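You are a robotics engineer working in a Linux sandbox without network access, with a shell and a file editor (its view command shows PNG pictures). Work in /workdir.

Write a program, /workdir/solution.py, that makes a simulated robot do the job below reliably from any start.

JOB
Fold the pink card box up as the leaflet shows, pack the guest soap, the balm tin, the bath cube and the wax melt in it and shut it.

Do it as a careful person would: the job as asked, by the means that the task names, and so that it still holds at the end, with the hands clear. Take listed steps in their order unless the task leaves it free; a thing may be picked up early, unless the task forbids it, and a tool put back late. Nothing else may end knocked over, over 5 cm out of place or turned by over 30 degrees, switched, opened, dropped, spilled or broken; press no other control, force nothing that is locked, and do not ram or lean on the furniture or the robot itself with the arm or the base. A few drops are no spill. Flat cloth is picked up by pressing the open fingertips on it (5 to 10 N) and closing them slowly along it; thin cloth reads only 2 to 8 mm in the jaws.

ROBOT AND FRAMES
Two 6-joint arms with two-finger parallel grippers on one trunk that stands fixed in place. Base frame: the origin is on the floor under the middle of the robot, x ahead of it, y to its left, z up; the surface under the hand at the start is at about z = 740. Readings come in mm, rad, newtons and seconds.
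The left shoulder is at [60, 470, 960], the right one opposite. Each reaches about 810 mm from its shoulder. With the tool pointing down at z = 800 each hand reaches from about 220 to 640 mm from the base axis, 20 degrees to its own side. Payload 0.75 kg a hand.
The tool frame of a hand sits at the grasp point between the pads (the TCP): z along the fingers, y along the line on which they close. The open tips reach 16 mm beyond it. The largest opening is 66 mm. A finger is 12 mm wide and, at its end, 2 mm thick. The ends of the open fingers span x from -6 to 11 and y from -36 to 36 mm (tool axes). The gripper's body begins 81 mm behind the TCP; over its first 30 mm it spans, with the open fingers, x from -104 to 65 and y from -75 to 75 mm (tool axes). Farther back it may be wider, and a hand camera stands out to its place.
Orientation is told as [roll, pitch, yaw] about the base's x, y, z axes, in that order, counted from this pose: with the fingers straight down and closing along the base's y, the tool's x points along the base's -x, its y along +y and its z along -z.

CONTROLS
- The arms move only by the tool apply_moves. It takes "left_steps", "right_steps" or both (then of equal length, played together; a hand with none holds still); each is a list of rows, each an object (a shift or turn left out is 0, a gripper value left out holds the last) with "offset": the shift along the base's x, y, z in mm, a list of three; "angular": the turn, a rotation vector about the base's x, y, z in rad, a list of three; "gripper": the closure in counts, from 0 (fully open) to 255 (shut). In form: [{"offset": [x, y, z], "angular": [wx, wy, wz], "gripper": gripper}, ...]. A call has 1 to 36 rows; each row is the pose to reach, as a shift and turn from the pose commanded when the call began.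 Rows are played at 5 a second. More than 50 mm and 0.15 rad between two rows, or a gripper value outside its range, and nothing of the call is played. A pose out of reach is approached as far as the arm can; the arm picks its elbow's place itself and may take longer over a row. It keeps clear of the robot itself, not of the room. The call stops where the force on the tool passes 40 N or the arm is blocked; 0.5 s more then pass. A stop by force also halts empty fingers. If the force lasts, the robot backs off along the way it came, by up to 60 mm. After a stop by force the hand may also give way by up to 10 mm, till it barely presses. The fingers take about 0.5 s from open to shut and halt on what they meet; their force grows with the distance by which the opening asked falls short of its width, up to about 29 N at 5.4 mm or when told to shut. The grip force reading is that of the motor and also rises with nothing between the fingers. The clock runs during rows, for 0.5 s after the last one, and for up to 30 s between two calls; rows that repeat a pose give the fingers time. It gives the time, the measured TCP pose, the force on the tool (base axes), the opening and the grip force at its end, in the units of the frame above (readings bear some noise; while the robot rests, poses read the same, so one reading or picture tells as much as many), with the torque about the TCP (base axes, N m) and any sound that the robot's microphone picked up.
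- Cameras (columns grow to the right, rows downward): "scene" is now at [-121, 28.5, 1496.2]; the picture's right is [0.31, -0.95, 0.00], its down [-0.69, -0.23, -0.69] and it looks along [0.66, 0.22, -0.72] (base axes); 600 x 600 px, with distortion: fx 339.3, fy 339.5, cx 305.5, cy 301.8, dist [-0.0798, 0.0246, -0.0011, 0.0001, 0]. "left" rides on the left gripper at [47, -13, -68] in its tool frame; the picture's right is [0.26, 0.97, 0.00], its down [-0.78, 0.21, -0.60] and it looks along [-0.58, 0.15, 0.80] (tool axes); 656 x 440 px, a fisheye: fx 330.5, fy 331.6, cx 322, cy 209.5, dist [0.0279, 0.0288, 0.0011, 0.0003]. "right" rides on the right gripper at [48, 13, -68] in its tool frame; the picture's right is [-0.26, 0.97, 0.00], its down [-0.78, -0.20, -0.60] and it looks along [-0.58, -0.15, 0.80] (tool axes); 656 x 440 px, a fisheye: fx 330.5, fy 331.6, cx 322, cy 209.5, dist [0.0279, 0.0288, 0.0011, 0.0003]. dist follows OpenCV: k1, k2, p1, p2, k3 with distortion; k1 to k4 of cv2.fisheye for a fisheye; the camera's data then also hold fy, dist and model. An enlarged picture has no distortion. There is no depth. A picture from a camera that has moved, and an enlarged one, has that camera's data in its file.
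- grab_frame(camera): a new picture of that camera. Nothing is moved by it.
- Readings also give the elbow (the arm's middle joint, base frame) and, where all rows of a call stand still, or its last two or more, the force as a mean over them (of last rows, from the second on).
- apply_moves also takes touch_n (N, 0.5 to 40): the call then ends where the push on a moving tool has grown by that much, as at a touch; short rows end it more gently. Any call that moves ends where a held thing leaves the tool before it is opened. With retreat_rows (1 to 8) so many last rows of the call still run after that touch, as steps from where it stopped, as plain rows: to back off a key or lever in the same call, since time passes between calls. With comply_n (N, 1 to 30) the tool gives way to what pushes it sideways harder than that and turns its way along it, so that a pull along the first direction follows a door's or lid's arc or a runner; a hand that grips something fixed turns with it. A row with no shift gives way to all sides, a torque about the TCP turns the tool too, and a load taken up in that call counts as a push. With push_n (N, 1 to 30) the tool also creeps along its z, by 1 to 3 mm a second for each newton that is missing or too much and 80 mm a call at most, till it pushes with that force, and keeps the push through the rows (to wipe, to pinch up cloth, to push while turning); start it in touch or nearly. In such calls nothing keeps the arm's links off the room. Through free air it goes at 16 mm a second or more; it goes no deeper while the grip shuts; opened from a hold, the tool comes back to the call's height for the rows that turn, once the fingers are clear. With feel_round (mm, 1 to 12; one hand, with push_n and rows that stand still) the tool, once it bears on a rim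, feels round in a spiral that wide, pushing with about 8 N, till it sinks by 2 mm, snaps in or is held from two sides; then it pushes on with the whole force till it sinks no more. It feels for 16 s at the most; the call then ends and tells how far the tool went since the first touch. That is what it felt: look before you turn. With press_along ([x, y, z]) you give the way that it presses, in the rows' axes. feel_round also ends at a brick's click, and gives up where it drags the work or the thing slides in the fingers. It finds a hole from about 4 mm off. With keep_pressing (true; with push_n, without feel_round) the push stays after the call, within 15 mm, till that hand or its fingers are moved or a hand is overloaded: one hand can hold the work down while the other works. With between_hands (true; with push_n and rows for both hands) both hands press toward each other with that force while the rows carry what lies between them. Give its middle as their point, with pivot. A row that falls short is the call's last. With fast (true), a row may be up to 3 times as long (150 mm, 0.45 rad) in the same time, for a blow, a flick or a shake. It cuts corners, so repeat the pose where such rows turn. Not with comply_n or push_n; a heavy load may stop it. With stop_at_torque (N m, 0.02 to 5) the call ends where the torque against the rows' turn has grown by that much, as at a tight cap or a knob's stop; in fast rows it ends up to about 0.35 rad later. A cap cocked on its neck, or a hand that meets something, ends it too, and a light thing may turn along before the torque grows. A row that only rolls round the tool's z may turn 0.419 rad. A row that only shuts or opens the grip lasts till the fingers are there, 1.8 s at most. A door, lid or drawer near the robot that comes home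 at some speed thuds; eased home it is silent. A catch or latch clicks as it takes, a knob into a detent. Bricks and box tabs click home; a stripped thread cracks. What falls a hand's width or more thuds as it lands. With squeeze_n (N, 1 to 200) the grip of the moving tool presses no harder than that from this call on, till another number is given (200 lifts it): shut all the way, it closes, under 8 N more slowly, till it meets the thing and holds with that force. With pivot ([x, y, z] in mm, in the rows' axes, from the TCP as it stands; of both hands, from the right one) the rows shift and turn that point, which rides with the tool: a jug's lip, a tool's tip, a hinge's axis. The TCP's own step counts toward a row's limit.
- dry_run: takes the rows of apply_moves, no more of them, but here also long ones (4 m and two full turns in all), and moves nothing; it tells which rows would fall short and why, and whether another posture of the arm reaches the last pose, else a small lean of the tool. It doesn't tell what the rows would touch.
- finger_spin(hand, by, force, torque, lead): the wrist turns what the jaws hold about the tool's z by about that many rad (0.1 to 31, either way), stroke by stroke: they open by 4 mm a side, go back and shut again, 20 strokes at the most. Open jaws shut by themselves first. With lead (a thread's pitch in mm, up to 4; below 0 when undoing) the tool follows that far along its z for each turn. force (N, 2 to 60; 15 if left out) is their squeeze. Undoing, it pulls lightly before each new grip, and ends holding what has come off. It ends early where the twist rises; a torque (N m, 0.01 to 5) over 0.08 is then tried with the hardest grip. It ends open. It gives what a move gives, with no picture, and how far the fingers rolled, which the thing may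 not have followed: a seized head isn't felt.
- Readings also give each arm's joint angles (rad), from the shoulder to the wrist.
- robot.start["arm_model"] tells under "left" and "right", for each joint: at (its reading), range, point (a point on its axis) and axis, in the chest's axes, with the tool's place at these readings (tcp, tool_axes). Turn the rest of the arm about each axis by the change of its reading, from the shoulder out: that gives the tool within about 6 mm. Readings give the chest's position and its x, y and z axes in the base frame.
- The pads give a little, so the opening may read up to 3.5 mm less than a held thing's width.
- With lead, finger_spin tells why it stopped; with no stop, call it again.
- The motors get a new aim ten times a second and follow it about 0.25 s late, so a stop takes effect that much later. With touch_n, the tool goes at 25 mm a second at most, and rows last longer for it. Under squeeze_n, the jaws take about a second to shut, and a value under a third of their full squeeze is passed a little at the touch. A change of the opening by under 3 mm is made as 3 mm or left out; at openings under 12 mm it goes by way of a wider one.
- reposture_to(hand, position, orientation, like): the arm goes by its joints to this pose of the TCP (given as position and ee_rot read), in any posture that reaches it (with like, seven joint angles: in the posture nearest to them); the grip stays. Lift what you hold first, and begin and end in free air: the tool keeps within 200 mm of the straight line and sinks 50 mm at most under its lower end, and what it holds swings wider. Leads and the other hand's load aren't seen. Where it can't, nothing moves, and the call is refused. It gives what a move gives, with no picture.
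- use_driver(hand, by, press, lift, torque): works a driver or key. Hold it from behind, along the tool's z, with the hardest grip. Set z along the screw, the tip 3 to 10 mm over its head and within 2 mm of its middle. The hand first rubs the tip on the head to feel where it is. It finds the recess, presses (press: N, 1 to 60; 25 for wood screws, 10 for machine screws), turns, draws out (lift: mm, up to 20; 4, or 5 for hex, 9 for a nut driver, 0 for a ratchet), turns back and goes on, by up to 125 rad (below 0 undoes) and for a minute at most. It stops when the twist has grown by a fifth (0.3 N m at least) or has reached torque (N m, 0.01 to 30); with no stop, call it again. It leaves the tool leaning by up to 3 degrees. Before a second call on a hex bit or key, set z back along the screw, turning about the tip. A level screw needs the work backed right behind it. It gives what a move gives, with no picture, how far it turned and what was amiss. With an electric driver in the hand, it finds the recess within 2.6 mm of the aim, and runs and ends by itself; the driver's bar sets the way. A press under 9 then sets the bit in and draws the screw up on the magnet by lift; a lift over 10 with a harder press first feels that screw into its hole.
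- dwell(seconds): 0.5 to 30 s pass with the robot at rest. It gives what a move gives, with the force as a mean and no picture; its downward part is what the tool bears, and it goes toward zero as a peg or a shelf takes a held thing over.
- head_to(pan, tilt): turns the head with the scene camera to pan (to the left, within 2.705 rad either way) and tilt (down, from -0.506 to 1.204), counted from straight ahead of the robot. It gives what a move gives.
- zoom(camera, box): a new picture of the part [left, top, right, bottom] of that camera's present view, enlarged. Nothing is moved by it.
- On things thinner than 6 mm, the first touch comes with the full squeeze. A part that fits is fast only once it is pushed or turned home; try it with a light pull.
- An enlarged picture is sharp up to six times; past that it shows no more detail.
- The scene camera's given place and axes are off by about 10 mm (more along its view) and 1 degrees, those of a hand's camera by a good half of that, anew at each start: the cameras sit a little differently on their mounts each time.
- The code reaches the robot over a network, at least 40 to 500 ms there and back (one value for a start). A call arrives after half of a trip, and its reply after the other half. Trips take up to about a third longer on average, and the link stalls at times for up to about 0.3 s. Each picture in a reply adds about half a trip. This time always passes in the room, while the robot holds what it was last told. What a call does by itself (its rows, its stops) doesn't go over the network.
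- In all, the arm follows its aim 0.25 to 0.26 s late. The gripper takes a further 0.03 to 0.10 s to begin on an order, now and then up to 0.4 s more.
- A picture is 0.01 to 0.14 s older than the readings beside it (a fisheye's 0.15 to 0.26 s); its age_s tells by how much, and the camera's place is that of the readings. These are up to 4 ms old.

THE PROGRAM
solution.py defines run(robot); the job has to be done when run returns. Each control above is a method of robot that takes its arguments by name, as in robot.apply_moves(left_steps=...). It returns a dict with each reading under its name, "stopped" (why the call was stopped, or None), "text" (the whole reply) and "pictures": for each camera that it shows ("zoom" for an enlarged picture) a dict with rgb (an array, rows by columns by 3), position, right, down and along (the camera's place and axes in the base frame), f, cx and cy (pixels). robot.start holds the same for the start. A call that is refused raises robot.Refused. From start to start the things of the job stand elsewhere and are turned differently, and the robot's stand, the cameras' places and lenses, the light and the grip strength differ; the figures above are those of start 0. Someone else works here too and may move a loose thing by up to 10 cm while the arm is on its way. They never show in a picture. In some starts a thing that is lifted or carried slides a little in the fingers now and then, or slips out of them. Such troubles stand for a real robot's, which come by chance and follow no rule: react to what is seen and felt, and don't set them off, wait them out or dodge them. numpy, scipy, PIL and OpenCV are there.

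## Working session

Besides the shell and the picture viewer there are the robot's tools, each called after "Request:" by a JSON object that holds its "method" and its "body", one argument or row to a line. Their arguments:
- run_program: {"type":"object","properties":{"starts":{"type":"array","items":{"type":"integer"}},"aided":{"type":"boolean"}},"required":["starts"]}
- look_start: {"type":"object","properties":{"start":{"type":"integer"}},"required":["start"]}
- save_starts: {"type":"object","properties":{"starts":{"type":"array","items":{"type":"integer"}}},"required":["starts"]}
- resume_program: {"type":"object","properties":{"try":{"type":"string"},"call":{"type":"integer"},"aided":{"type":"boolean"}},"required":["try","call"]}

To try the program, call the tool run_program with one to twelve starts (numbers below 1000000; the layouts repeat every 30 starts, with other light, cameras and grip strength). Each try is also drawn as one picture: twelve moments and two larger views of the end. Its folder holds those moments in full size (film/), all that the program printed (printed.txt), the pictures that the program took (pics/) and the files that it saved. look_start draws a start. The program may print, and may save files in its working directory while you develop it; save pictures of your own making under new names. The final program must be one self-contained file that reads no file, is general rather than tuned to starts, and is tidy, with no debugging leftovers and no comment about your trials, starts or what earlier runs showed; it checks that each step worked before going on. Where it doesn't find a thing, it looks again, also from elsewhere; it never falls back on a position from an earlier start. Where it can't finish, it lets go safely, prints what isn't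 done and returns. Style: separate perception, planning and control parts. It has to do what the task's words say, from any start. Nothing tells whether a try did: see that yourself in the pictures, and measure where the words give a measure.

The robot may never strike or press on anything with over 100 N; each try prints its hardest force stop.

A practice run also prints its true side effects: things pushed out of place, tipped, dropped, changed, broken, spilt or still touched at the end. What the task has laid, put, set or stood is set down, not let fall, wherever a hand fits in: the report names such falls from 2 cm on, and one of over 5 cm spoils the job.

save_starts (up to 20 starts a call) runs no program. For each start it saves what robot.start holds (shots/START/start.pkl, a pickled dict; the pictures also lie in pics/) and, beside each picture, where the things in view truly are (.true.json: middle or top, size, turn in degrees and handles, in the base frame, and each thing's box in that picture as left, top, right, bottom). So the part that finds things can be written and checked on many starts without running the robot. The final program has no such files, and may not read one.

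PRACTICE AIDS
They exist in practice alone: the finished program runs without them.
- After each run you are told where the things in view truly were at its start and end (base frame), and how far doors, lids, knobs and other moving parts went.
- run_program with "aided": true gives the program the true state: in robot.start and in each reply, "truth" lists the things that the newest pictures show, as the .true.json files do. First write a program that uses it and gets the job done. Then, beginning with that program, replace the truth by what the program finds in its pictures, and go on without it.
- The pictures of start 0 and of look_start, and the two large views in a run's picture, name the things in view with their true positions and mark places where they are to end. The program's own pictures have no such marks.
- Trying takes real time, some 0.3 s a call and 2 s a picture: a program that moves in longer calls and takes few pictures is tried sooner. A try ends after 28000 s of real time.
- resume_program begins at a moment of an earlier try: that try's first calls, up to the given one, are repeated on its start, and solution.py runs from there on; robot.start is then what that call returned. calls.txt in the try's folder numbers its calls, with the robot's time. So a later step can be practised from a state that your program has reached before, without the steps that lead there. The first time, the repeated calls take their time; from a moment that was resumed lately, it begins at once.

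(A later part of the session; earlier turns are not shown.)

```bash
cd /workdir && ls && wc -l geo.py carton.py core.py plan.py vision.py tracker.py job.py solution.py && cat fall.sh && cat fake.py | head -150
```

```text
__pycache__
build.py
calib.py
calib2.py
calib3.py
cam.py
carton.py
clear.py
core.py
core_old.py
dev.py
ed.py
ends.py
ex1.py
exp.py
exs.py
fake.py
fall.sh
final.py
fr.py
fr2.py
freal.sh
geo.py
hinge.py
job.py
l.sh
lib.py
lk.py
log.txt
mont.py
old
pics
plan.py
runs
sel.sh
sheet.py
shots
solution.py
st.sh
start0
tin.py
tin2.py
tmp
tracker.py
tt.py
vision.py
xp.py
    60 geo.py
    91 carton.py
   151 core.py
   341 plan.py
   256 vision.py
    85 tracker.py
   336 job.py
  2617 solution.py
  3937 total
export OMP_NUM_THREADS=1 OPENBLAS_NUM_THREADS=1; cd /workdir
python3 fake.py $(seq 0 2 28) > tmp/fa.txt 2>&1 &
python3 fake.py $(seq 1 2 29) > tmp/fb.txt 2>&1; wait; cat tmp/fa.txt tmp/fb.txt | sort -n | cut -c1-200 | sed 's/ cpu [0-9]*//'
# offline dry run with a perfectly tracking arm (checks reach and typos):  fake.py LAYOUT...
import sys,pickle,os; sys.path.insert(0,'/workdir')
import dev,job,geo
from dev import *
from core import *
from scipy.spatial.transform import Rotation as Rot
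class Fake:
    fake=1; wall=0
    class Refused(Exception): pass
    def __init__(s,n):
        s.start=pickle.load(open(f'/workdir/shots/{n}/start.pkl','rb')); s.r=dict(s.start,text='',stopped=None,time_s=0)
        s.a={h:Arm(h,s.start) for h in HANDS}; s.cmd={h:s.a[h].sent for h in HANDS}; s.soft=0
    def apply_moves(s,**k):
        s.soft=k.get('squeeze_n',s.soft)
        for h in HANDS:
            if h+'_steps' not in k: continue
            p0,R0=s.cmd[h]; a=s.a[h]; row=k[h+'_steps'][-1]; p,R=p0+row['offset'],turn(row['angular'])@R0; a.q=a.chain.inverse(p,R)
            assert all(0<=r['gripper']<=255 for r in k[h+'_steps'])
            s.cmd[h]=(p,R); a.q=a.q+SAG*a.chain.weight(a.q); q=np.zeros(7); q[JOINTS]=a.q; p,R=a.chain.forward(a.q)[:2]
            s.r[h+'_joint angles']=q; s.r[h+'_position']=p; s.r[h+'_ee_rot']=Rot.from_matrix(R@DOWNWARD.T).as_euler('xyz'); s.r[h+'_width']=max(38 if s.soft==16 else 8.5 if Fake.wall and h=='left' else 2,66*(1-row['gripper']/255)); n=len(k[h+'_steps'])
        s.r['time_s']=round(s.r['time_s']+.2*n+.8,1)
        return dict(s.r,text='heard: click, click' if s.soft==9 else '')
    def dwell(s,**k): return dict(s.r)
ROLL=Job.roll_front; Arm.lag=lambda s:0
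def layout(n):
    import json
    st=pickle.load(open(f'/workdir/shots/{n}/start.pkl','rb')); L=pickle.load(open('/workdir/tmp/layouts2.pkl','rb')); return L[n]
def S1(yaw,xmin,dx,dy,dyaw,room):
    ahead,left,_=Carton((0,0),yaw).surface().max(0)
    return Carton((dx+min(max(room.edge+100,xmin),room.leaflet-ahead-4),dy+min(-40,room.tray_right-left-9)),yaw+dyaw)
def dry(n,last=int(os.environ.get('LAST',99))):
    blank,room,treats=layout(n%30); real=sorted(glob.glob(f'/workdir/runs/*_start{n}/ck_1.pkl'))[-1:] if n>=30 else []; errors={}
    if real:
        old=pickle.load(open(real[0],'rb')); blank,room=old.carton,old.eyes.room; errors={h:a.errors for h,a in old.arms.items()}
    def survey(s): [setattr(s.arms[h],'errors',e) for h,e in errors.items()]; s.park(*HANDS); s.carton=blank; s.eyes.room=room; s.plan.obstacles=room.obstacles; s.eyes.treats=dict(treats); [s.plan.tour(h,blank) for h in HANDS]
    Fake.wall=0
    if os.environ.get('S2'): x,y,th=eval(os.environ['S2']); job.back_station=lambda room:Carton((x,min(y,room.tray_right-150)),th)
    def roll(s): Fake.wall=1; return ROLL(s)
    if os.environ.get('S1'): job.front_station=partial(S1,*eval(os.environ['S1']))
    Job.roll_front=roll; Job.survey=survey; DevEyes.find_treats=lambda s,c:0; DevEyes.spot_treats=lambda *a,**k:1
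    geo._log=None; dev.run(Fake(n%30),last=last)
if __name__=='__main__':
    for n in map(int,sys.argv[1:]):
        os.makedirs(f'/workdir/tmp/f{n}',exist_ok=True); os.chdir(f'/workdir/tmp/f{n}'); t=time.time()
        try: dry(n)
        except Exception: traceback.print_exc()
        step=0; out=[]
        for l in open('log.txt'):
            w=l.split()
            if w[0]=='==': step=w[1]; T=w[-1]
            elif w[0]=='plan' and int(w[-1])<int(os.environ.get('M',8)): out.append(f'{step}{w[1][0]}:{w[-1]}')
            elif w[0]=='!!': out.append(f"{step}:{' '.join(w[1:])}".replace('SETBACK the ','').replace(' hand has',''))
        print(n,'T',T,'cpu %.0f'%(time.time()-t),' | '.join(dict.fromkeys(out)),flush=True)
```

```bash
cd /workdir && cat plan.py
```

```text
from carton import *
'## Planning: the shape of the hand, and poses on the carton'
PAD_MIDDLE=2.
'# The edge and the top of the plate that the arms stand on.'
PLATE_X,PLATE_Z=176.,843.
BODY=np.vstack([box_points(*spans) for spans in (((-22,20),(-77,77),(-102,-77)),((-43,12),(-22,22),(-150,-90)),((-120,-62),(-25,25),(-145,-98)),((38,65),(-15,15),(-97,-60)),((-43,25),(-36,36),(-215,-145)))])
def finger_shape(heights,count):
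    """Points on the pad and the back of a finger, which tapers over its last 66 mm."""
    taper=np.minimum(heights/66,1)
    return np.array([(x,y,TIP-height) for height,t in zip(heights,taper) for x in np.linspace(-5-25*t,7+20*t,count) for y in (6.5*t,2+25*t)])
FINGER=finger_shape(np.linspace(0,89,12),3)
FINE_FINGER=finger_shape(np.linspace(0,59.4,41),9)
def finger_points(pose,finger,shape=FINE_FINGER): return (shape+[0,pose[2]/2,0])*[1,finger,1]@pose[1].T+pose[0]
def hand_points(pose,without_tips=0):
    shape=FINGER[FINGER[:,2]<=TIP-without_tips]
    return np.vstack([finger_points(pose,1,shape),finger_points(pose,-1,shape),BODY@pose[1].T+pose[0]])
def off_plate(points): return np.maximum(points[...,0]-PLATE_X,points[...,2]-PLATE_Z)
def leaning(lean,azimuth,yaw):
    """Tool axes with the wrist leaning toward the azimuth."""
    return spin(lean,(-sin(azimuth),cos(azimuth),0))@spin(yaw)@DOWNWARD
PARKED={'left':(np.array([320,430,950.]),leaning(10,90,0)),'right':(np.array([330,-450,930.]),leaning(15,-90,0))}
def fingertip_at(point,R,opening=0,finger=0): return point-R@[PAD_MIDDLE,finger*opening/2,TIP],R,opening
def touching(point,R):
    """The shut fingertips rest on a level surface at this point."""
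    lowest=min(R[2]@[x-PAD_MIDDLE,y,0] for x in (-6,10) for y in (-2,2))
    return fingertip_at(point-lowest*UP,R)
def carried(pose,old,new):
    """The pose that goes along with a carton that is moved."""
    R=new.axes@old.axes.T
    return new.centre+R@(pose[0]-old.centre),R@pose[1],pose[2]
def gap(carton,name,points,beyond=0):
    """How far the points stay off the panel's outer face."""
    local=carton.local(name,points); outline=np.array(PANELS[name][3])
    over=((local[:,:2]>=outline.min(0)-beyond)&(local[:,:2]<=outline.max(0)+beyond)).all(1)
    return -HALF_CARD-local[over,2].max() if over.any() else np.inf
def pushing(carton,name,place,R,opening=0,finger=0,off=0):
    """A finger (both, if 0) bears on the panel's outer face."""
    pose=fingertip_at(carton.at(name,place),R,opening,finger)
    points=np.vstack([finger_points(pose,each) for each in ([finger] if finger else [-1,1])])
    return shifted(pose,(gap(carton,name,points)-off)*carton.normal(name))
def pinching(carton,name,place,pointing,flip):
    """The jaws lie on both faces of a panel and point as nearly as they can in the given way."""
    normal=carton.normal(name)
    return fingertip_at(carton.at(name,place),tool(pointing-normal*(pointing@normal),flip*normal))
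def from_front(carton,slope,lean,flip):
    """Tool axes that point back and down, closing in the plane of the lid's swing."""
    return tool(carton.axes@[tan(lean),-cos(slope),-sin(slope)],flip*carton.axes@[0,-sin(slope),cos(slope)])
def viewing(target,yaw,dip,bank):
    """The hand's camera looks at the target."""
    R=spin(yaw)@turn(np.radians([bank,dip,0]))@DOWNWARD
    return target-R@([47,0,-68]+235*unit([-0.45,0,0.89])),R,OPEN
def gripping(foot,height,yaw,lean,flip,opening):
    """On a treat that stands on this point, with the wrist leaning toward the yaw and the jaws closing across it."""
    along=spin(yaw)[:,0]
    return fingertip_at(foot+(0.3*height+7*sin(lean))*UP,tool(-tan(lean)*along-UP,flip*cross(along,UP)),opening)
'## Planning: the strokes that bend the creases'
'# Card springs back, so each crease is bent well past the angle at which it is to rest.'
class Fork:
    """The jaws slide over the lifted edge of a panel, take it by its faces and turn it."""
    WIDTHS={'far side':51.2,'near side':51.2,'flap':41.9,'inner wall':48.8}
    def __init__(s,name,along,start,lean,flip):
        s.name,s.along,s.start,s.lean,s.flip=name,along,start,lean,flip; s.depth=32
    def bent(s,carton,angle):
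        if s.name=='inner wall': return carton.bent_to(FRONT,angle*np.array([0.3,0.35,0.35]))
        return carton.bent({s.name:angle})
    def axes(s,carton):
        """Out from the crease, along it and across the card."""
        x,y=PANELS[s.name][2]
        return np.array([[x,y,0],[-y,x,0],UP])@carton.frame(s.name)[0].T
    def edge(s,carton): return carton.at(s.name,on_panel(s.name,s.WIDTHS[s.name],s.along))
    def pose(s,carton,opening=0,across=0):
        out,along,normal=s.axes(carton); R=tool(-cos(s.lean)*out-sin(s.lean)*along,s.flip*normal)
        return fingertip_at(s.edge(carton)-s.depth*out+across*normal+UP,R,opening)
    def measure_depth(s,carton,pose):
        """The card may have slid away from the closing jaws."""
        s.depth=np.clip(s.depth+(s.pose(carton)[0]-pose[0])@s.axes(carton)[0],15,36)
    def arc(s,carton,first,last,step=12): return [s.pose(s.bent(carton,angle)) for angle in sweep(first,last,step)]
    def approach(s,carton):
        """With open jaws, till the lower finger lies under the edge: closely, if the blank has had to be lifted for it."""
        bent=s.bent(carton.tilted(0),s.start); slope=s.axes(bent)[0]; spare=2 if carton.angles['base']>2 else 12
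        pose=shifted(s.pose(bent,OPEN,OPEN/2-spare),s.edge(carton)-s.edge(bent)-UP)
        lowest=min(finger_points(pose,finger)[:,2].min() for finger in (1,-1))
        pose=shifted(pose,max(0,TABLE+1.5-lowest)/slope[2]*slope); out=(s.depth*cos(s.start)+10)*unit(slope*[1,1,0])
        return [shifted(pose,out+40*UP),shifted(pose,out),pose]
'# Keys: the three creases of the front, and loads back and down.'
FRONT_CREASING=[(16,18,18,0,0),(50,14,14,3,-3),(16,40,14,11,4),(12,70,14,11,4),(0,98,14,12,12),(0,98,14,12,12),(58,45,4,3,-2),(58,45,4,3,-2),(28,48,4,0,0)]
def scoop_stroke(carton,slant):
    """A pad lifts the flap's edge, by friction while it lies flat and from below once it stands off the table.

    The first pose lies beside the edge."""
    edge=[*on_panel('flap',41.9,-30)[:2],-HALF_CARD]; inward=carton.axes[:,1]
    height=carton.at('flap',edge)[2]-TABLE; back,lid,flap=carton.angles_of(BACK) if height>=7 else (0,0,0)
    tilts,depth,push,down=((5,5),0,12,4*UP) if height<7 else ((slant,30),min(12,height-1),8,0*UP)
    def pose(rise):
        lifted=carton.bent_to(BACK,(back+(12-back)*np.tanh(rise/16),lid+rise,flap)); tilt=np.interp(rise,[0,16],tilts)
        R=tool(sin(tilt)*inward-cos(tilt)*UP,inward)
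        return fingertip_at(lifted.at('flap',edge)+depth*R[:,2],R,OPEN,-1)
    rises=(60-lid)*np.linspace(0,1,11)**1.4; beside=shifted(pose(0),-(9+depth*tilts[0]/30)*inward)
    loads=np.outer(np.interp(rises,[0,20],[push,12]),inward)
    return [beside,*map(pose,rises)],[-down,loads[0]-down,*loads[1:]]
def side_stroke(carton,name,lean,swing,roll):
    """The shut fingertips press a raised side over onto the base."""
    R=leaning(lean,carton.yaw+swing,carton.yaw+roll); angles=sweep(min(carton.angles[name],95),159)
    def pose(angle,off=0): return pushing(carton.bent({name:angle}),name,[PANELS[name][2][0]*np.interp(angle,[50,100],[144,136.5]),25,0],R,off=off)
    loads=[np.interp(angle,[angles[0],100,135,150],[0,8,10,21])*carton.bent({name:angle}).normal(name) for angle in angles]
    return [pose(angles[0],10)]+[pose(angle) for angle in angles],loads
def ear_stroke(carton,name,last,out,pointing,flip):
    """The jaws take an ear from above and swing it round.

    A front ear is got over the slot by leaning its side out, a back ear over the lid's corner by a pull upward.
    Keys: ear, side, rise of the hand and load upward."""
    side=PANELS[name][0]; place=[PANELS[side][2][0]*131.5,PANELS[name][2][1]*(78.2+out),0]
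    first,upright=carton.angles[name],min(carton.angles[side],89); leant=min(upright-4,80)
    keys=[(first,upright,0,0)]
    if 'front' in name: keys+=[(max(first,55),leant,2,0),(110,leant,2,0)]
    elif first<20: keys+=[(first+5,upright,4,7),(25,upright,4,7),(50,upright,2,0)]
    keys+=[(last,upright,2,0),(last,upright,2,0),(last-50,upright,2,0)]; states=keys[:1]+through(keys,13)
    path=[shifted(pinching(carton.bent_to((name,side),state),name,place,pointing,flip),state[2]*UP) for state in states]
    return path,[state[3]*UP for state in states]
def stand_stroke(carton,lean,flip):
    """The shut fingertips get under the front wall's upper edge and stand the wall up against the ears."""
    R=from_front(carton,52,lean,flip); angles=sweep(max(carton.angles['front wall'],16),90,10)
    def pose(angle):
        out=51-np.interp(angle,[18,60],[9,15])*cos(73-angle)
        return pushing(carton.bent({'front wall':angle}),'front wall',on_panel('front wall',out,-20),R)
    path=[pose(angle) for angle in angles]
    return [shifted(path[0],14*carton.axes[:,1]),*path],[0*UP]+[np.interp(angle,[angles[0],50,90],[0,-9,-13])*carton.axes[:,1] for angle in angles]
def roll_stroke(carton,lean,flip):
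    """The fingers stand the front wall up, curl the rest over the ears and close on the double wall.

    Before the curl the inner finger eases off, so that ears that it has dragged inward spring back.
    A front that is curled already is stood up by the outer finger from the start.
    Keys: the three creases, tilt of the hand, slack of the outer finger, loads back and down, and the inner finger's place."""
    now=carton.angles_of(FRONT)
    keys=np.array([(*now,42,60,0,0,26),(58,70,8,44,25,6,3,26),(72,76,9,48,0,9,4,28),(88,74,9,46,0,12,2,31),(89,56,6,52,0,12,0,38),(89,85,14,24,0,8,8,38),(89,92,25,8,1,4,10,40),(89,95,45,-4,1,1,10,41),(89,95,60,-8,1,0,9,41),(90,75,105,-8,-6,-3,3,40)])
    keys[1:-1,:3]=np.maximum(keys[1:-1,:3],np.minimum(now,(90,95,60)))
    if now[2]>35: keys[1:-1,4]=0
    def pose(state,off=0):
        bent=carton.bent_to(FRONT,state); tilt,slack=state[3:5]; R=from_front(carton,90-tilt,lean,-flip); closing=-flip*R[:,1]
        wide=pushing(bent,'inner wall',on_panel('inner wall',state[7]),R,OPEN,-flip,off)
        spare=gap(bent,'front wall',finger_points(wide,flip),np.interp(tilt,[-8,5],[4,150]))-slack
        too_low=(TABLE+9-finger_points(wide,flip)[:,2].min())/max(0.3,closing[2])
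        spare=np.clip(max(spare/max(0.3,closing@bent.normal('front wall')),too_low),0,OPEN)
        return shifted(wide,closing*spare/2,OPEN-spare)
    states=[a+(b-a)*t for a,b in zip(keys,keys[1:]) for t in shares(2)]
    return [pose(keys[0],10)]+[pose(state) for state in states],[carton.axes@[0,-state[5],-state[6]] for state in states]
def rocking(carton,grip):
    """A grip on the double wall, with the wrist leaning out and then in."""
    along,ahead=carton.axes.T[:2]; closing,pointing=grip[1].T[1:]
    upright=tool(pointing-ahead*(pointing@ahead),np.sign(closing@ahead)*ahead)
    return [fingertip_at(grip[0]+grip[1]@[PAD_MIDDLE,0,TIP],spin(tilt,along)@upright) for tilt in (-6,6)]
def pull_stroke(carton,with_flap,slack,lean,flip):
    """The jaws take the flap and crease the lid and the back wall by a pull; then they may fold the flap.

    Keys: back wall, lid, flap, and loads ahead and up."""
    back,lid,flap=carton.angles_of(BACK); fork=Fork('flap',0,0,lean,flip)
    keys=[(back,max(lid,45-back-flap),flap,0,0),(18,52,slack,2,6),(45,40,slack,1,8),(72,24,slack,1,9)]
    keys+=[(30,68,slack,1,-4),(20,14,114,0,0),(28,20,73,0,0)] if with_flap else [(32,28,slack,0,0)]
    start=carton.bent_to(BACK,keys[0]); states=through(keys,12)
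    ready=shifted(fork.pose(start,OPEN,OPEN/2-5),fork.edge(carton)-fork.edge(start))
    return [ready]+[fork.pose(carton.bent_to(BACK,state)) for state in [keys[0]]+states],[carton.axes@[0,*state[3:]] for state in states]
def wing_stroke(carton,name,whole,lean,flip):
    """The jaws take a wing by its end and turn it; then they may lay the lid on the table and press the wing over.

    Keys: the lid's rise (%), wing, roll and lean of the hand, opening, and loads inward and down."""
    sign=PANELS[name][2][0]; place=[sign*122,-244.6,0]; back,lid,now=carton.angles_of([*BACK[:2],name])
    lift=max(0,54-back-lid) if back+lid>30 else 0; lid+=lift
    def pose(state):
        rise,angle,roll,slant,opening=state[:5]
        bent=carton.bent({'back wall':back*max(0,0.013*rise-0.3),'lid':lid*rise/100,name:angle}); axes=bent.bent({name:roll}).frame(name)[0]
        R=tool(axes@[-sign*sin(slant),cos(slant),0],flip*axes[:,2])
        return pushing(bent,name,place,R,opening,-flip) if opening else fingertip_at(bent.at(name,place),R)
    keys=[(100,now,now,lean,0,0,0),(100,95,95,lean,0,0,0)]
    if whole: keys+=[(0,105,105,100,0,0,4),(0,120,120,103,0,1,6),(0,125,112,103,12,4,10),(0,135,102,100,24,4,13),(0,148,95,97,30,3,15),(0,162,92,95,30,3,20),(0,125,90,95,30,0,0),(0,92,90,95,34,0,0)]
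    else: keys+=[(100,115,115,lean,0,0,0),(100,62,62,lean,0,0,0)]
    states=through(keys,14); lifted=carton.bent({'lid':lid})
    ready=shifted(pose(keys[0]),carton.at(name,place)-lifted.at(name,place)+min(13,2*lift)*lifted.normal(name),44)
    return [ready]+[pose(state) for state in [keys[0]]+states],[carton.axes@[-sign*state[5],0,-state[6]] for state in states]
def swing_stroke(carton,lean,roll):
    """The shut fingertips push low on the lid till it hangs over the box.

    Keys: back wall, lid, slope of the hand, and loads ahead and up."""
    keys=[(*carton.angles_of(BACK[:2]),20,0,0),(45,38,22,4,1),(77,42,26,5,-1),(89,47,30,6,-3),(89,63,35,4,-5)]
    def pose(state,off=0):
        level,down=cos(state[2]),sin(state[2])
        R=tool(carton.axes@[sin(lean)*level,cos(lean)*level,-down],carton.axes@[0,down,level])@spin(roll)
        return pushing(carton.bent_to(BACK[:2],state),'lid',on_panel('lid',72,-45*np.radians(lean)),R,off=off)
    states=through(keys,8)
    return [pose(keys[0],6)]+[pose(state) for state in states],[carton.axes@[0,*state[3:]] for state in states]
def tuck_stroke(carton,lean,flip):
    """One finger folds the flap in and then meets the front wall, while the other presses the lid down flush.

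    The first finger only keeps its hold on the flap if the wrist is steady and the other finger stays off the lid.
    Keys: back wall, lid, flap or slope of the hand, and loads back and down."""
    folds=[(*carton.angles_of(BACK),0,2),(88,66,66,3,2),(88,66,88,6,2),(88,66,106,8,2),(88,74,106,7,3),(88,80,104,7,4)]
    folds=folds[:1]+through(folds,6); presses=through([(88,80,52,4,4),(88,81,75,0,5),(88,84,90,0,5),(88,92,92,0,8)],4)
    def folding(state): return pushing(carton.bent_to(BACK,state),'flap',on_panel('flap',np.interp(state[2],[66,100],[32,30])),from_front(carton,52,lean,flip),38,-flip)
    def pressing(state): return pushing(carton.bent_to(BACK[:2],state),'lid',on_panel('lid',120),from_front(carton,state[2],lean,flip),38,flip)
    return [*map(folding,folds),*map(pressing,presses)],[carton.axes@[0,-back,-down] for *_,back,down in folds+presses]
'## Planning: the choice of stations, postures and routes'
FLIPS=(1,-1)
ROLLS=(0,90,180,270)
LIFTS=(0,30,60,100,150)
SLOTS={'guest soap':(-40,-37),'balm tin':(40,-34),'bath cube':(40,29),'wax melt':(-40,32)}
def front_station(room):
    """Where the left hand reaches the sides and the front, between the robot, the tray and the leaflet."""
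    yaw=35 if room.edge>275 else 30; ahead,left,_=Carton((0,0),yaw).surface().max(0)
    return Carton((min(max(room.edge+100,375),room.leaflet-ahead-4),min(-40,room.tray_right-left-9)),yaw)
def back_station(room):
    """Where the right hand reaches the back wall, the wings and the flap."""
    return Carton((410,min(0,room.tray_right-150)),-22)
class Planner:
    """Chooses among the ways to hold the hand the one that keeps best clear."""
    def __init__(s,arms): s.arms=arms; s.obstacles=np.zeros((0,3)); s.latest={}; s.refused=Counter()
    def margin(s,hand,poses,tree,floor,weight):
        """The least room on the way; the robot checks its own body against the command, which lies lower under a weight."""
        arm=s.arms[hand]; postures=[arm.joints_for(pose) for pose in poses]
        if np.abs(np.diff(postures,axis=0)).max()>2: return -100
        worst=min(30,150*min(map(arm.chain.room,postures)))
        for pose,q in zip(poses,postures):
            if worst<=floor: break
            points=hand_points(pose,without_tips=20); nearest=tree.query(points,distance_upper_bound=40)[0].min()
            position,R=arm.chain.command(q,-weight*UP); plate=min(off_plate(points).min(),off_plate(BODY@R.T+position).min()+3)
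            worst=min(worst,2*plate,2.5*(points[-len(BODY):,2].min()-TABLE-3),1.5*(nearest-4))
        return worst
    def best(s,hand,options,poses_for,cost,avoid=(),weight=0):
        """The option whose poses keep farthest from joint limits and obstacles, less its cost."""
        tree=cKDTree(np.vstack([s.obstacles,hand_points(s.arms[OTHER[hand]].goal()),*avoid])); top,chosen=-np.inf,None
        for price,option in sorted((cost(*option)+12*s.refused[hand,option],option) for option in options):
            floor=max(top+price,-3)
            if floor>=30: break
            margin=s.margin(hand,poses_for(*option),tree,floor,weight)
            if margin>floor: top,chosen=margin-price,option
        if chosen is None: raise Setback(f'the {hand} hand has no room')
        log('  plan',hand,chosen,'margin %.0f'%(top+cost(*chosen)))
        s.latest[hand]=chosen
        return chosen
    def shun_latest(s): s.refused.update(s.latest.items())
    def route(s,hand,end,carton,other_pose):
        """How far to rise before a free move and to come down after it, so that the hand keeps clear."""
        arm=s.arms[hand]; start=arm.goal(); tree=cKDTree(np.vstack([s.obstacles,hand_points(other_pose)])); top,chosen=-np.inf,None
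        for lifts in sorted(product(LIFTS,LIFTS),key=sum):
            first,last=(arm.joints_for(shifted(pose,lift*UP)) for pose,lift in zip((start,end),lifts))
            if any(lift and arm.chain.room(q)<0.05 for lift,q in zip(lifts,(first,last))): continue
            postures=np.linspace(first,last,int(np.abs(last-first).max()/0.15)+8)
            points=np.stack([hand_points((*arm.true_pose(q),max(start[2],end[2])))[::2] for q in postures])
            nearest=np.min([carton.distance(points),tree.query(points,distance_upper_bound=40)[0],points[...,2]-TABLE,off_plate(points)+15],0)
            from_ends=np.minimum(*(np.linalg.norm(points-points[i],axis=2) for i in (0,-1)))
            score=(nearest-np.minimum(22,8+0.25*from_ends)).min()
            if score>top: top,chosen=score,lifts
            if top>0: break
        if top<-4: log('  !! route',hand,chosen,round(top))
        return chosen
    def tour(s,hand,blank):
        """Poses from which the hand's camera sees the blank, in postures that differ as much as they can."""
        arm=s.arms[hand]; tree=cKDTree(s.obstacles); middle=15 if hand=='left' else -135; poses=[]
        for yaw,dip,bank,x,y in product(range(-180,180,30),(-10,10,30),(-30,0,30),(-60,40),(-60,60)):
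            pose=viewing(blank.at('base',[x,middle+y,0]),yaw,dip,bank); points=hand_points(pose)
            if arm.room_at(pose)>0.2 and points[:,0].min()>PLATE_X-20 and points[:,2].min()>TABLE+70 and tree.query(points,distance_upper_bound=70)[0].min()>60: poses.append(pose)
        postures=np.array([arm.joints_for(pose) for pose in poses]); chosen=[postures[:,5].argmax()]
        for _ in range(9): chosen.append(np.linalg.norm(postures[:,None]-postures[chosen],axis=2).min(1).argmax())
        return [poses[i] for i in sorted(chosen[:6],key=lambda i:postures[i,5])+chosen[6:]]
    def overlook(s,place,carton):
        """A pose from which the left hand's camera sees the table round this place."""
        def pose(yaw,dip): return viewing(place+40*UP,yaw,dip,0)
        return pose(*s.best('left',product(range(-90,91,30),(10,25)),lambda *option:[pose(*option)]*2,lambda yaw,dip:-0.1*dip,[carton.surface()]))
    def press(s,hand,spots,weight,avoid=(),headroom=70,then=lambda pose:[]):
        """A pose for the shut fingertips on one of the spots, the first ones preferred."""
        outward=90 if hand=='left' else -90
        def pose(i,lean,swing,roll): return touching(spots[i]+HALF_CARD*UP,leaning(lean,outward+swing,outward+swing+roll))
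        options=[option for option in product(range(len(spots)),(0,20,30,38,46),(-60,-30,0,30,60),ROLLS) if option[1] or not option[2]]
        return pose(*s.best(hand,options,lambda *option:[pose(*option),shifted(pose(*option),headroom*UP),*then(pose(*option))],lambda i,lean,*_:2*i+0.09*lean,avoid,weight))
    def slide(s,blank,goal,edge):
        """How far toward the goal the blank can be dragged at once, and where the fingertips press for it."""
        ahead=[(60,160),(0,110),(70,110),(50,45)] if sum(blank.angles_of(FRONT))<15 else [(0,45),(0,20),(40,20)]
        behind=[(0,-305),(60,-270),(70,-200)] if blank.angles['lid']<6 else [(30,-118),(0,-118)]
        def pose(hand,places,stops):
            spots=[spot for spot in blank.at('base',[(*place,0) for place in places]) if spot[0]>edge+15]
            return s.press(hand,spots,13,[blank.raised_parts()],then=lambda pose:[carried(pose,blank,stop) for stop in stops])
        for share in (1,0.6,0.3):
            stops=[blank.toward(goal,t*share*48/max(40,abs(wrap(goal.yaw-blank.yaw)))) for t in shares(5)]
            with suppress(Setback): return stops[-1],{hand:pose(hand,places,stops) for hand,places in zip(HANDS,(ahead,behind))}
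        raise Setback('the hands have no room to drag the blank')
    def fork(s,hand,carton,name,alongs,starts,last,later=()):
        """A grip on the lifted edge that can turn the panel to its last angle and follow it into the later states."""
        def poses(*option):
            fork=Fork(name,*option)
            return fork.approach(carton)+fork.arc(carton.tilted(0),fork.start,last,25)+[fork.pose(state) for state in later]
        return Fork(name,*s.best(hand,product(alongs,starts,range(-35,36,7),FLIPS),poses,lambda along,start,lean,flip:0.14*abs(lean)+0.35*start))
    def stroke(s,hand,make,options,cost,entry=lambda pose:[],way_out=0):
        """The best of the strokes that make gives for these options."""
        def poses(*option):
            path=make(*option)[0]
            return entry(path[0])+path[::2]+[backed(path[-1],way_out)]
        return make(*s.best(hand,options,poses,cost))
    def scoop(s,carton):
        return s.stroke('right',partial(scoop_stroke,carton),product((30,20,12,5)),lambda slant:-0.4*slant)
    def side(s,carton,name):
        return s.stroke('left',partial(side_stroke,carton,name),product((10,20),(90,60,30),range(0,360,30)),lambda lean,swing,roll:0.17*lean-0.05*swing)
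    def ear(s,hand,carton,name,last):
        away=unit((carton.at(name,on_panel(name,0))-s.arms[hand].chain.shoulder)*[1,1,0])
        def make(out,lean,swing,flip): return ear_stroke(carton,name,last,out,tan(lean)*spin(swing)@away-UP,flip)
        options=product((45,34,25),(0,10,20,30),range(-160,161,40),FLIPS)
        return s.stroke(hand,make,options,lambda out,lean,swing,flip:0.26*lean+0.02*abs(swing)-0.5*(out-45),lambda pose:[backed(pose,45,30),opened(pose,30)])
    def stand(s,carton):
        return s.stroke('left',partial(stand_stroke,carton),product((-20,-10,0,10,20),FLIPS),lambda lean,flip:0.35*abs(lean),lambda pose:[backed(pose,35)])
    def roll(s,carton):
        return s.stroke('left',partial(roll_stroke,carton),product((-20,-10,0,10,20),FLIPS),lambda lean,flip:0.35*abs(lean),lambda pose:[shifted(pose,70*UP)])
    def wall_grip(s,carton,goal):
        """A pinch on the locked front wall that can take the box to the goal."""
        def pose(lean,flip): return pinching(carton,'front wall',[0,103.5,3.5],carton.axes@[tan(lean),0,-1],flip)
        return pose(*s.best('left',product((0,-15,15),FLIPS),lambda *option:[pose(*option),carried(pose(*option),carton,goal)],lambda lean,flip:0.17*abs(lean)))
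    def pull(s,carton,with_flap):
        options=product((0,10,20,30),(-30,-15,0,15,30),FLIPS)
        return s.stroke('right',partial(pull_stroke,carton,with_flap),options,lambda slack,lean,flip:0.17*abs(lean)+0.2*abs(slack-carton.angles['flap']),way_out=45)
    def wing(s,carton,name,whole):
        leans=(18,25,35) if sum(carton.angles_of(BACK[:2]))>30 else (60,80,100)
        return s.stroke('right',partial(wing_stroke,carton,name,whole),product(leans,FLIPS),lambda lean,flip:-0.1*lean,lambda pose:[backed(pose,45)])
    def swing(s,carton):
        def cost(lean,roll): return 0.17*abs(lean)-3*min(12,carton.distance(hand_points(swing_stroke(carton,lean,roll)[0][0],30)).min())
        return s.stroke('right',partial(swing_stroke,carton),product((-45,-30,-15),(240,270,300)),cost)
    def tuck(s,carton):
        """A pose that holds the front wall down, and the lean and flip with which the same hand then tucks the flap in."""
        def holding(*way): return touching(carton.at('base',[0,78,53]),from_front(carton,42,*way))
        hanging=carton.bent_to(BACK,(88,55,55))
        way=s.best('left',product((-15,0,15),FLIPS),lambda *way:[holding(*way)]+tuck_stroke(hanging,*way)[0][::2],lambda lean,flip:0.17*abs(lean))
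        return holding(*way),way
    def transfer(s,carton,name,treats):
        """The poses at which a treat is picked up and put down in its slot."""
        *sides,height=TREATS[name]; foot,yaw=treats[name]; slot=carton.at('base',[*SLOTS[name],HALF_CARD])
        others=[place+box_points(*[(-side/2,side/2) for side in TREATS[other][:2]],(0,TREATS[other][2]),6)@spin(angle).T for other,(place,angle) in treats.items() if other!=name]
        tree=cKDTree(np.vstack([carton.surface(),*others]))
        def poses(turned,facing,lean,flip):
            width=sides[0 if turned%180==90 else 1]
            return gripping(foot,height,yaw+turned,lean,flip,min(OPEN,width+22)),gripping(slot,height,carton.yaw+facing,lean,flip,width+10)
        def cost(turned,facing,lean,flip):
            pick,put=poses(turned,facing,lean,flip); tips=np.vstack([finger_points(pose,finger) for pose in (pick,put) for finger in FLIPS])
            return 0.4*lean+put[2]/2-4*min(6,tree.query(tips)[0].min())
        turns=[turned for turned in range(0,360,30 if name=='balm tin' else 90) if turned%180!=90 or sides[0]<52]
        options=product(turns,(90,180),(0,10,20),FLIPS)
        return poses(*s.best('left',options,lambda *option:[shifted(pose,rise*UP) for pose in poses(*option) for rise in (0,70)],cost,[tree.data]))
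```

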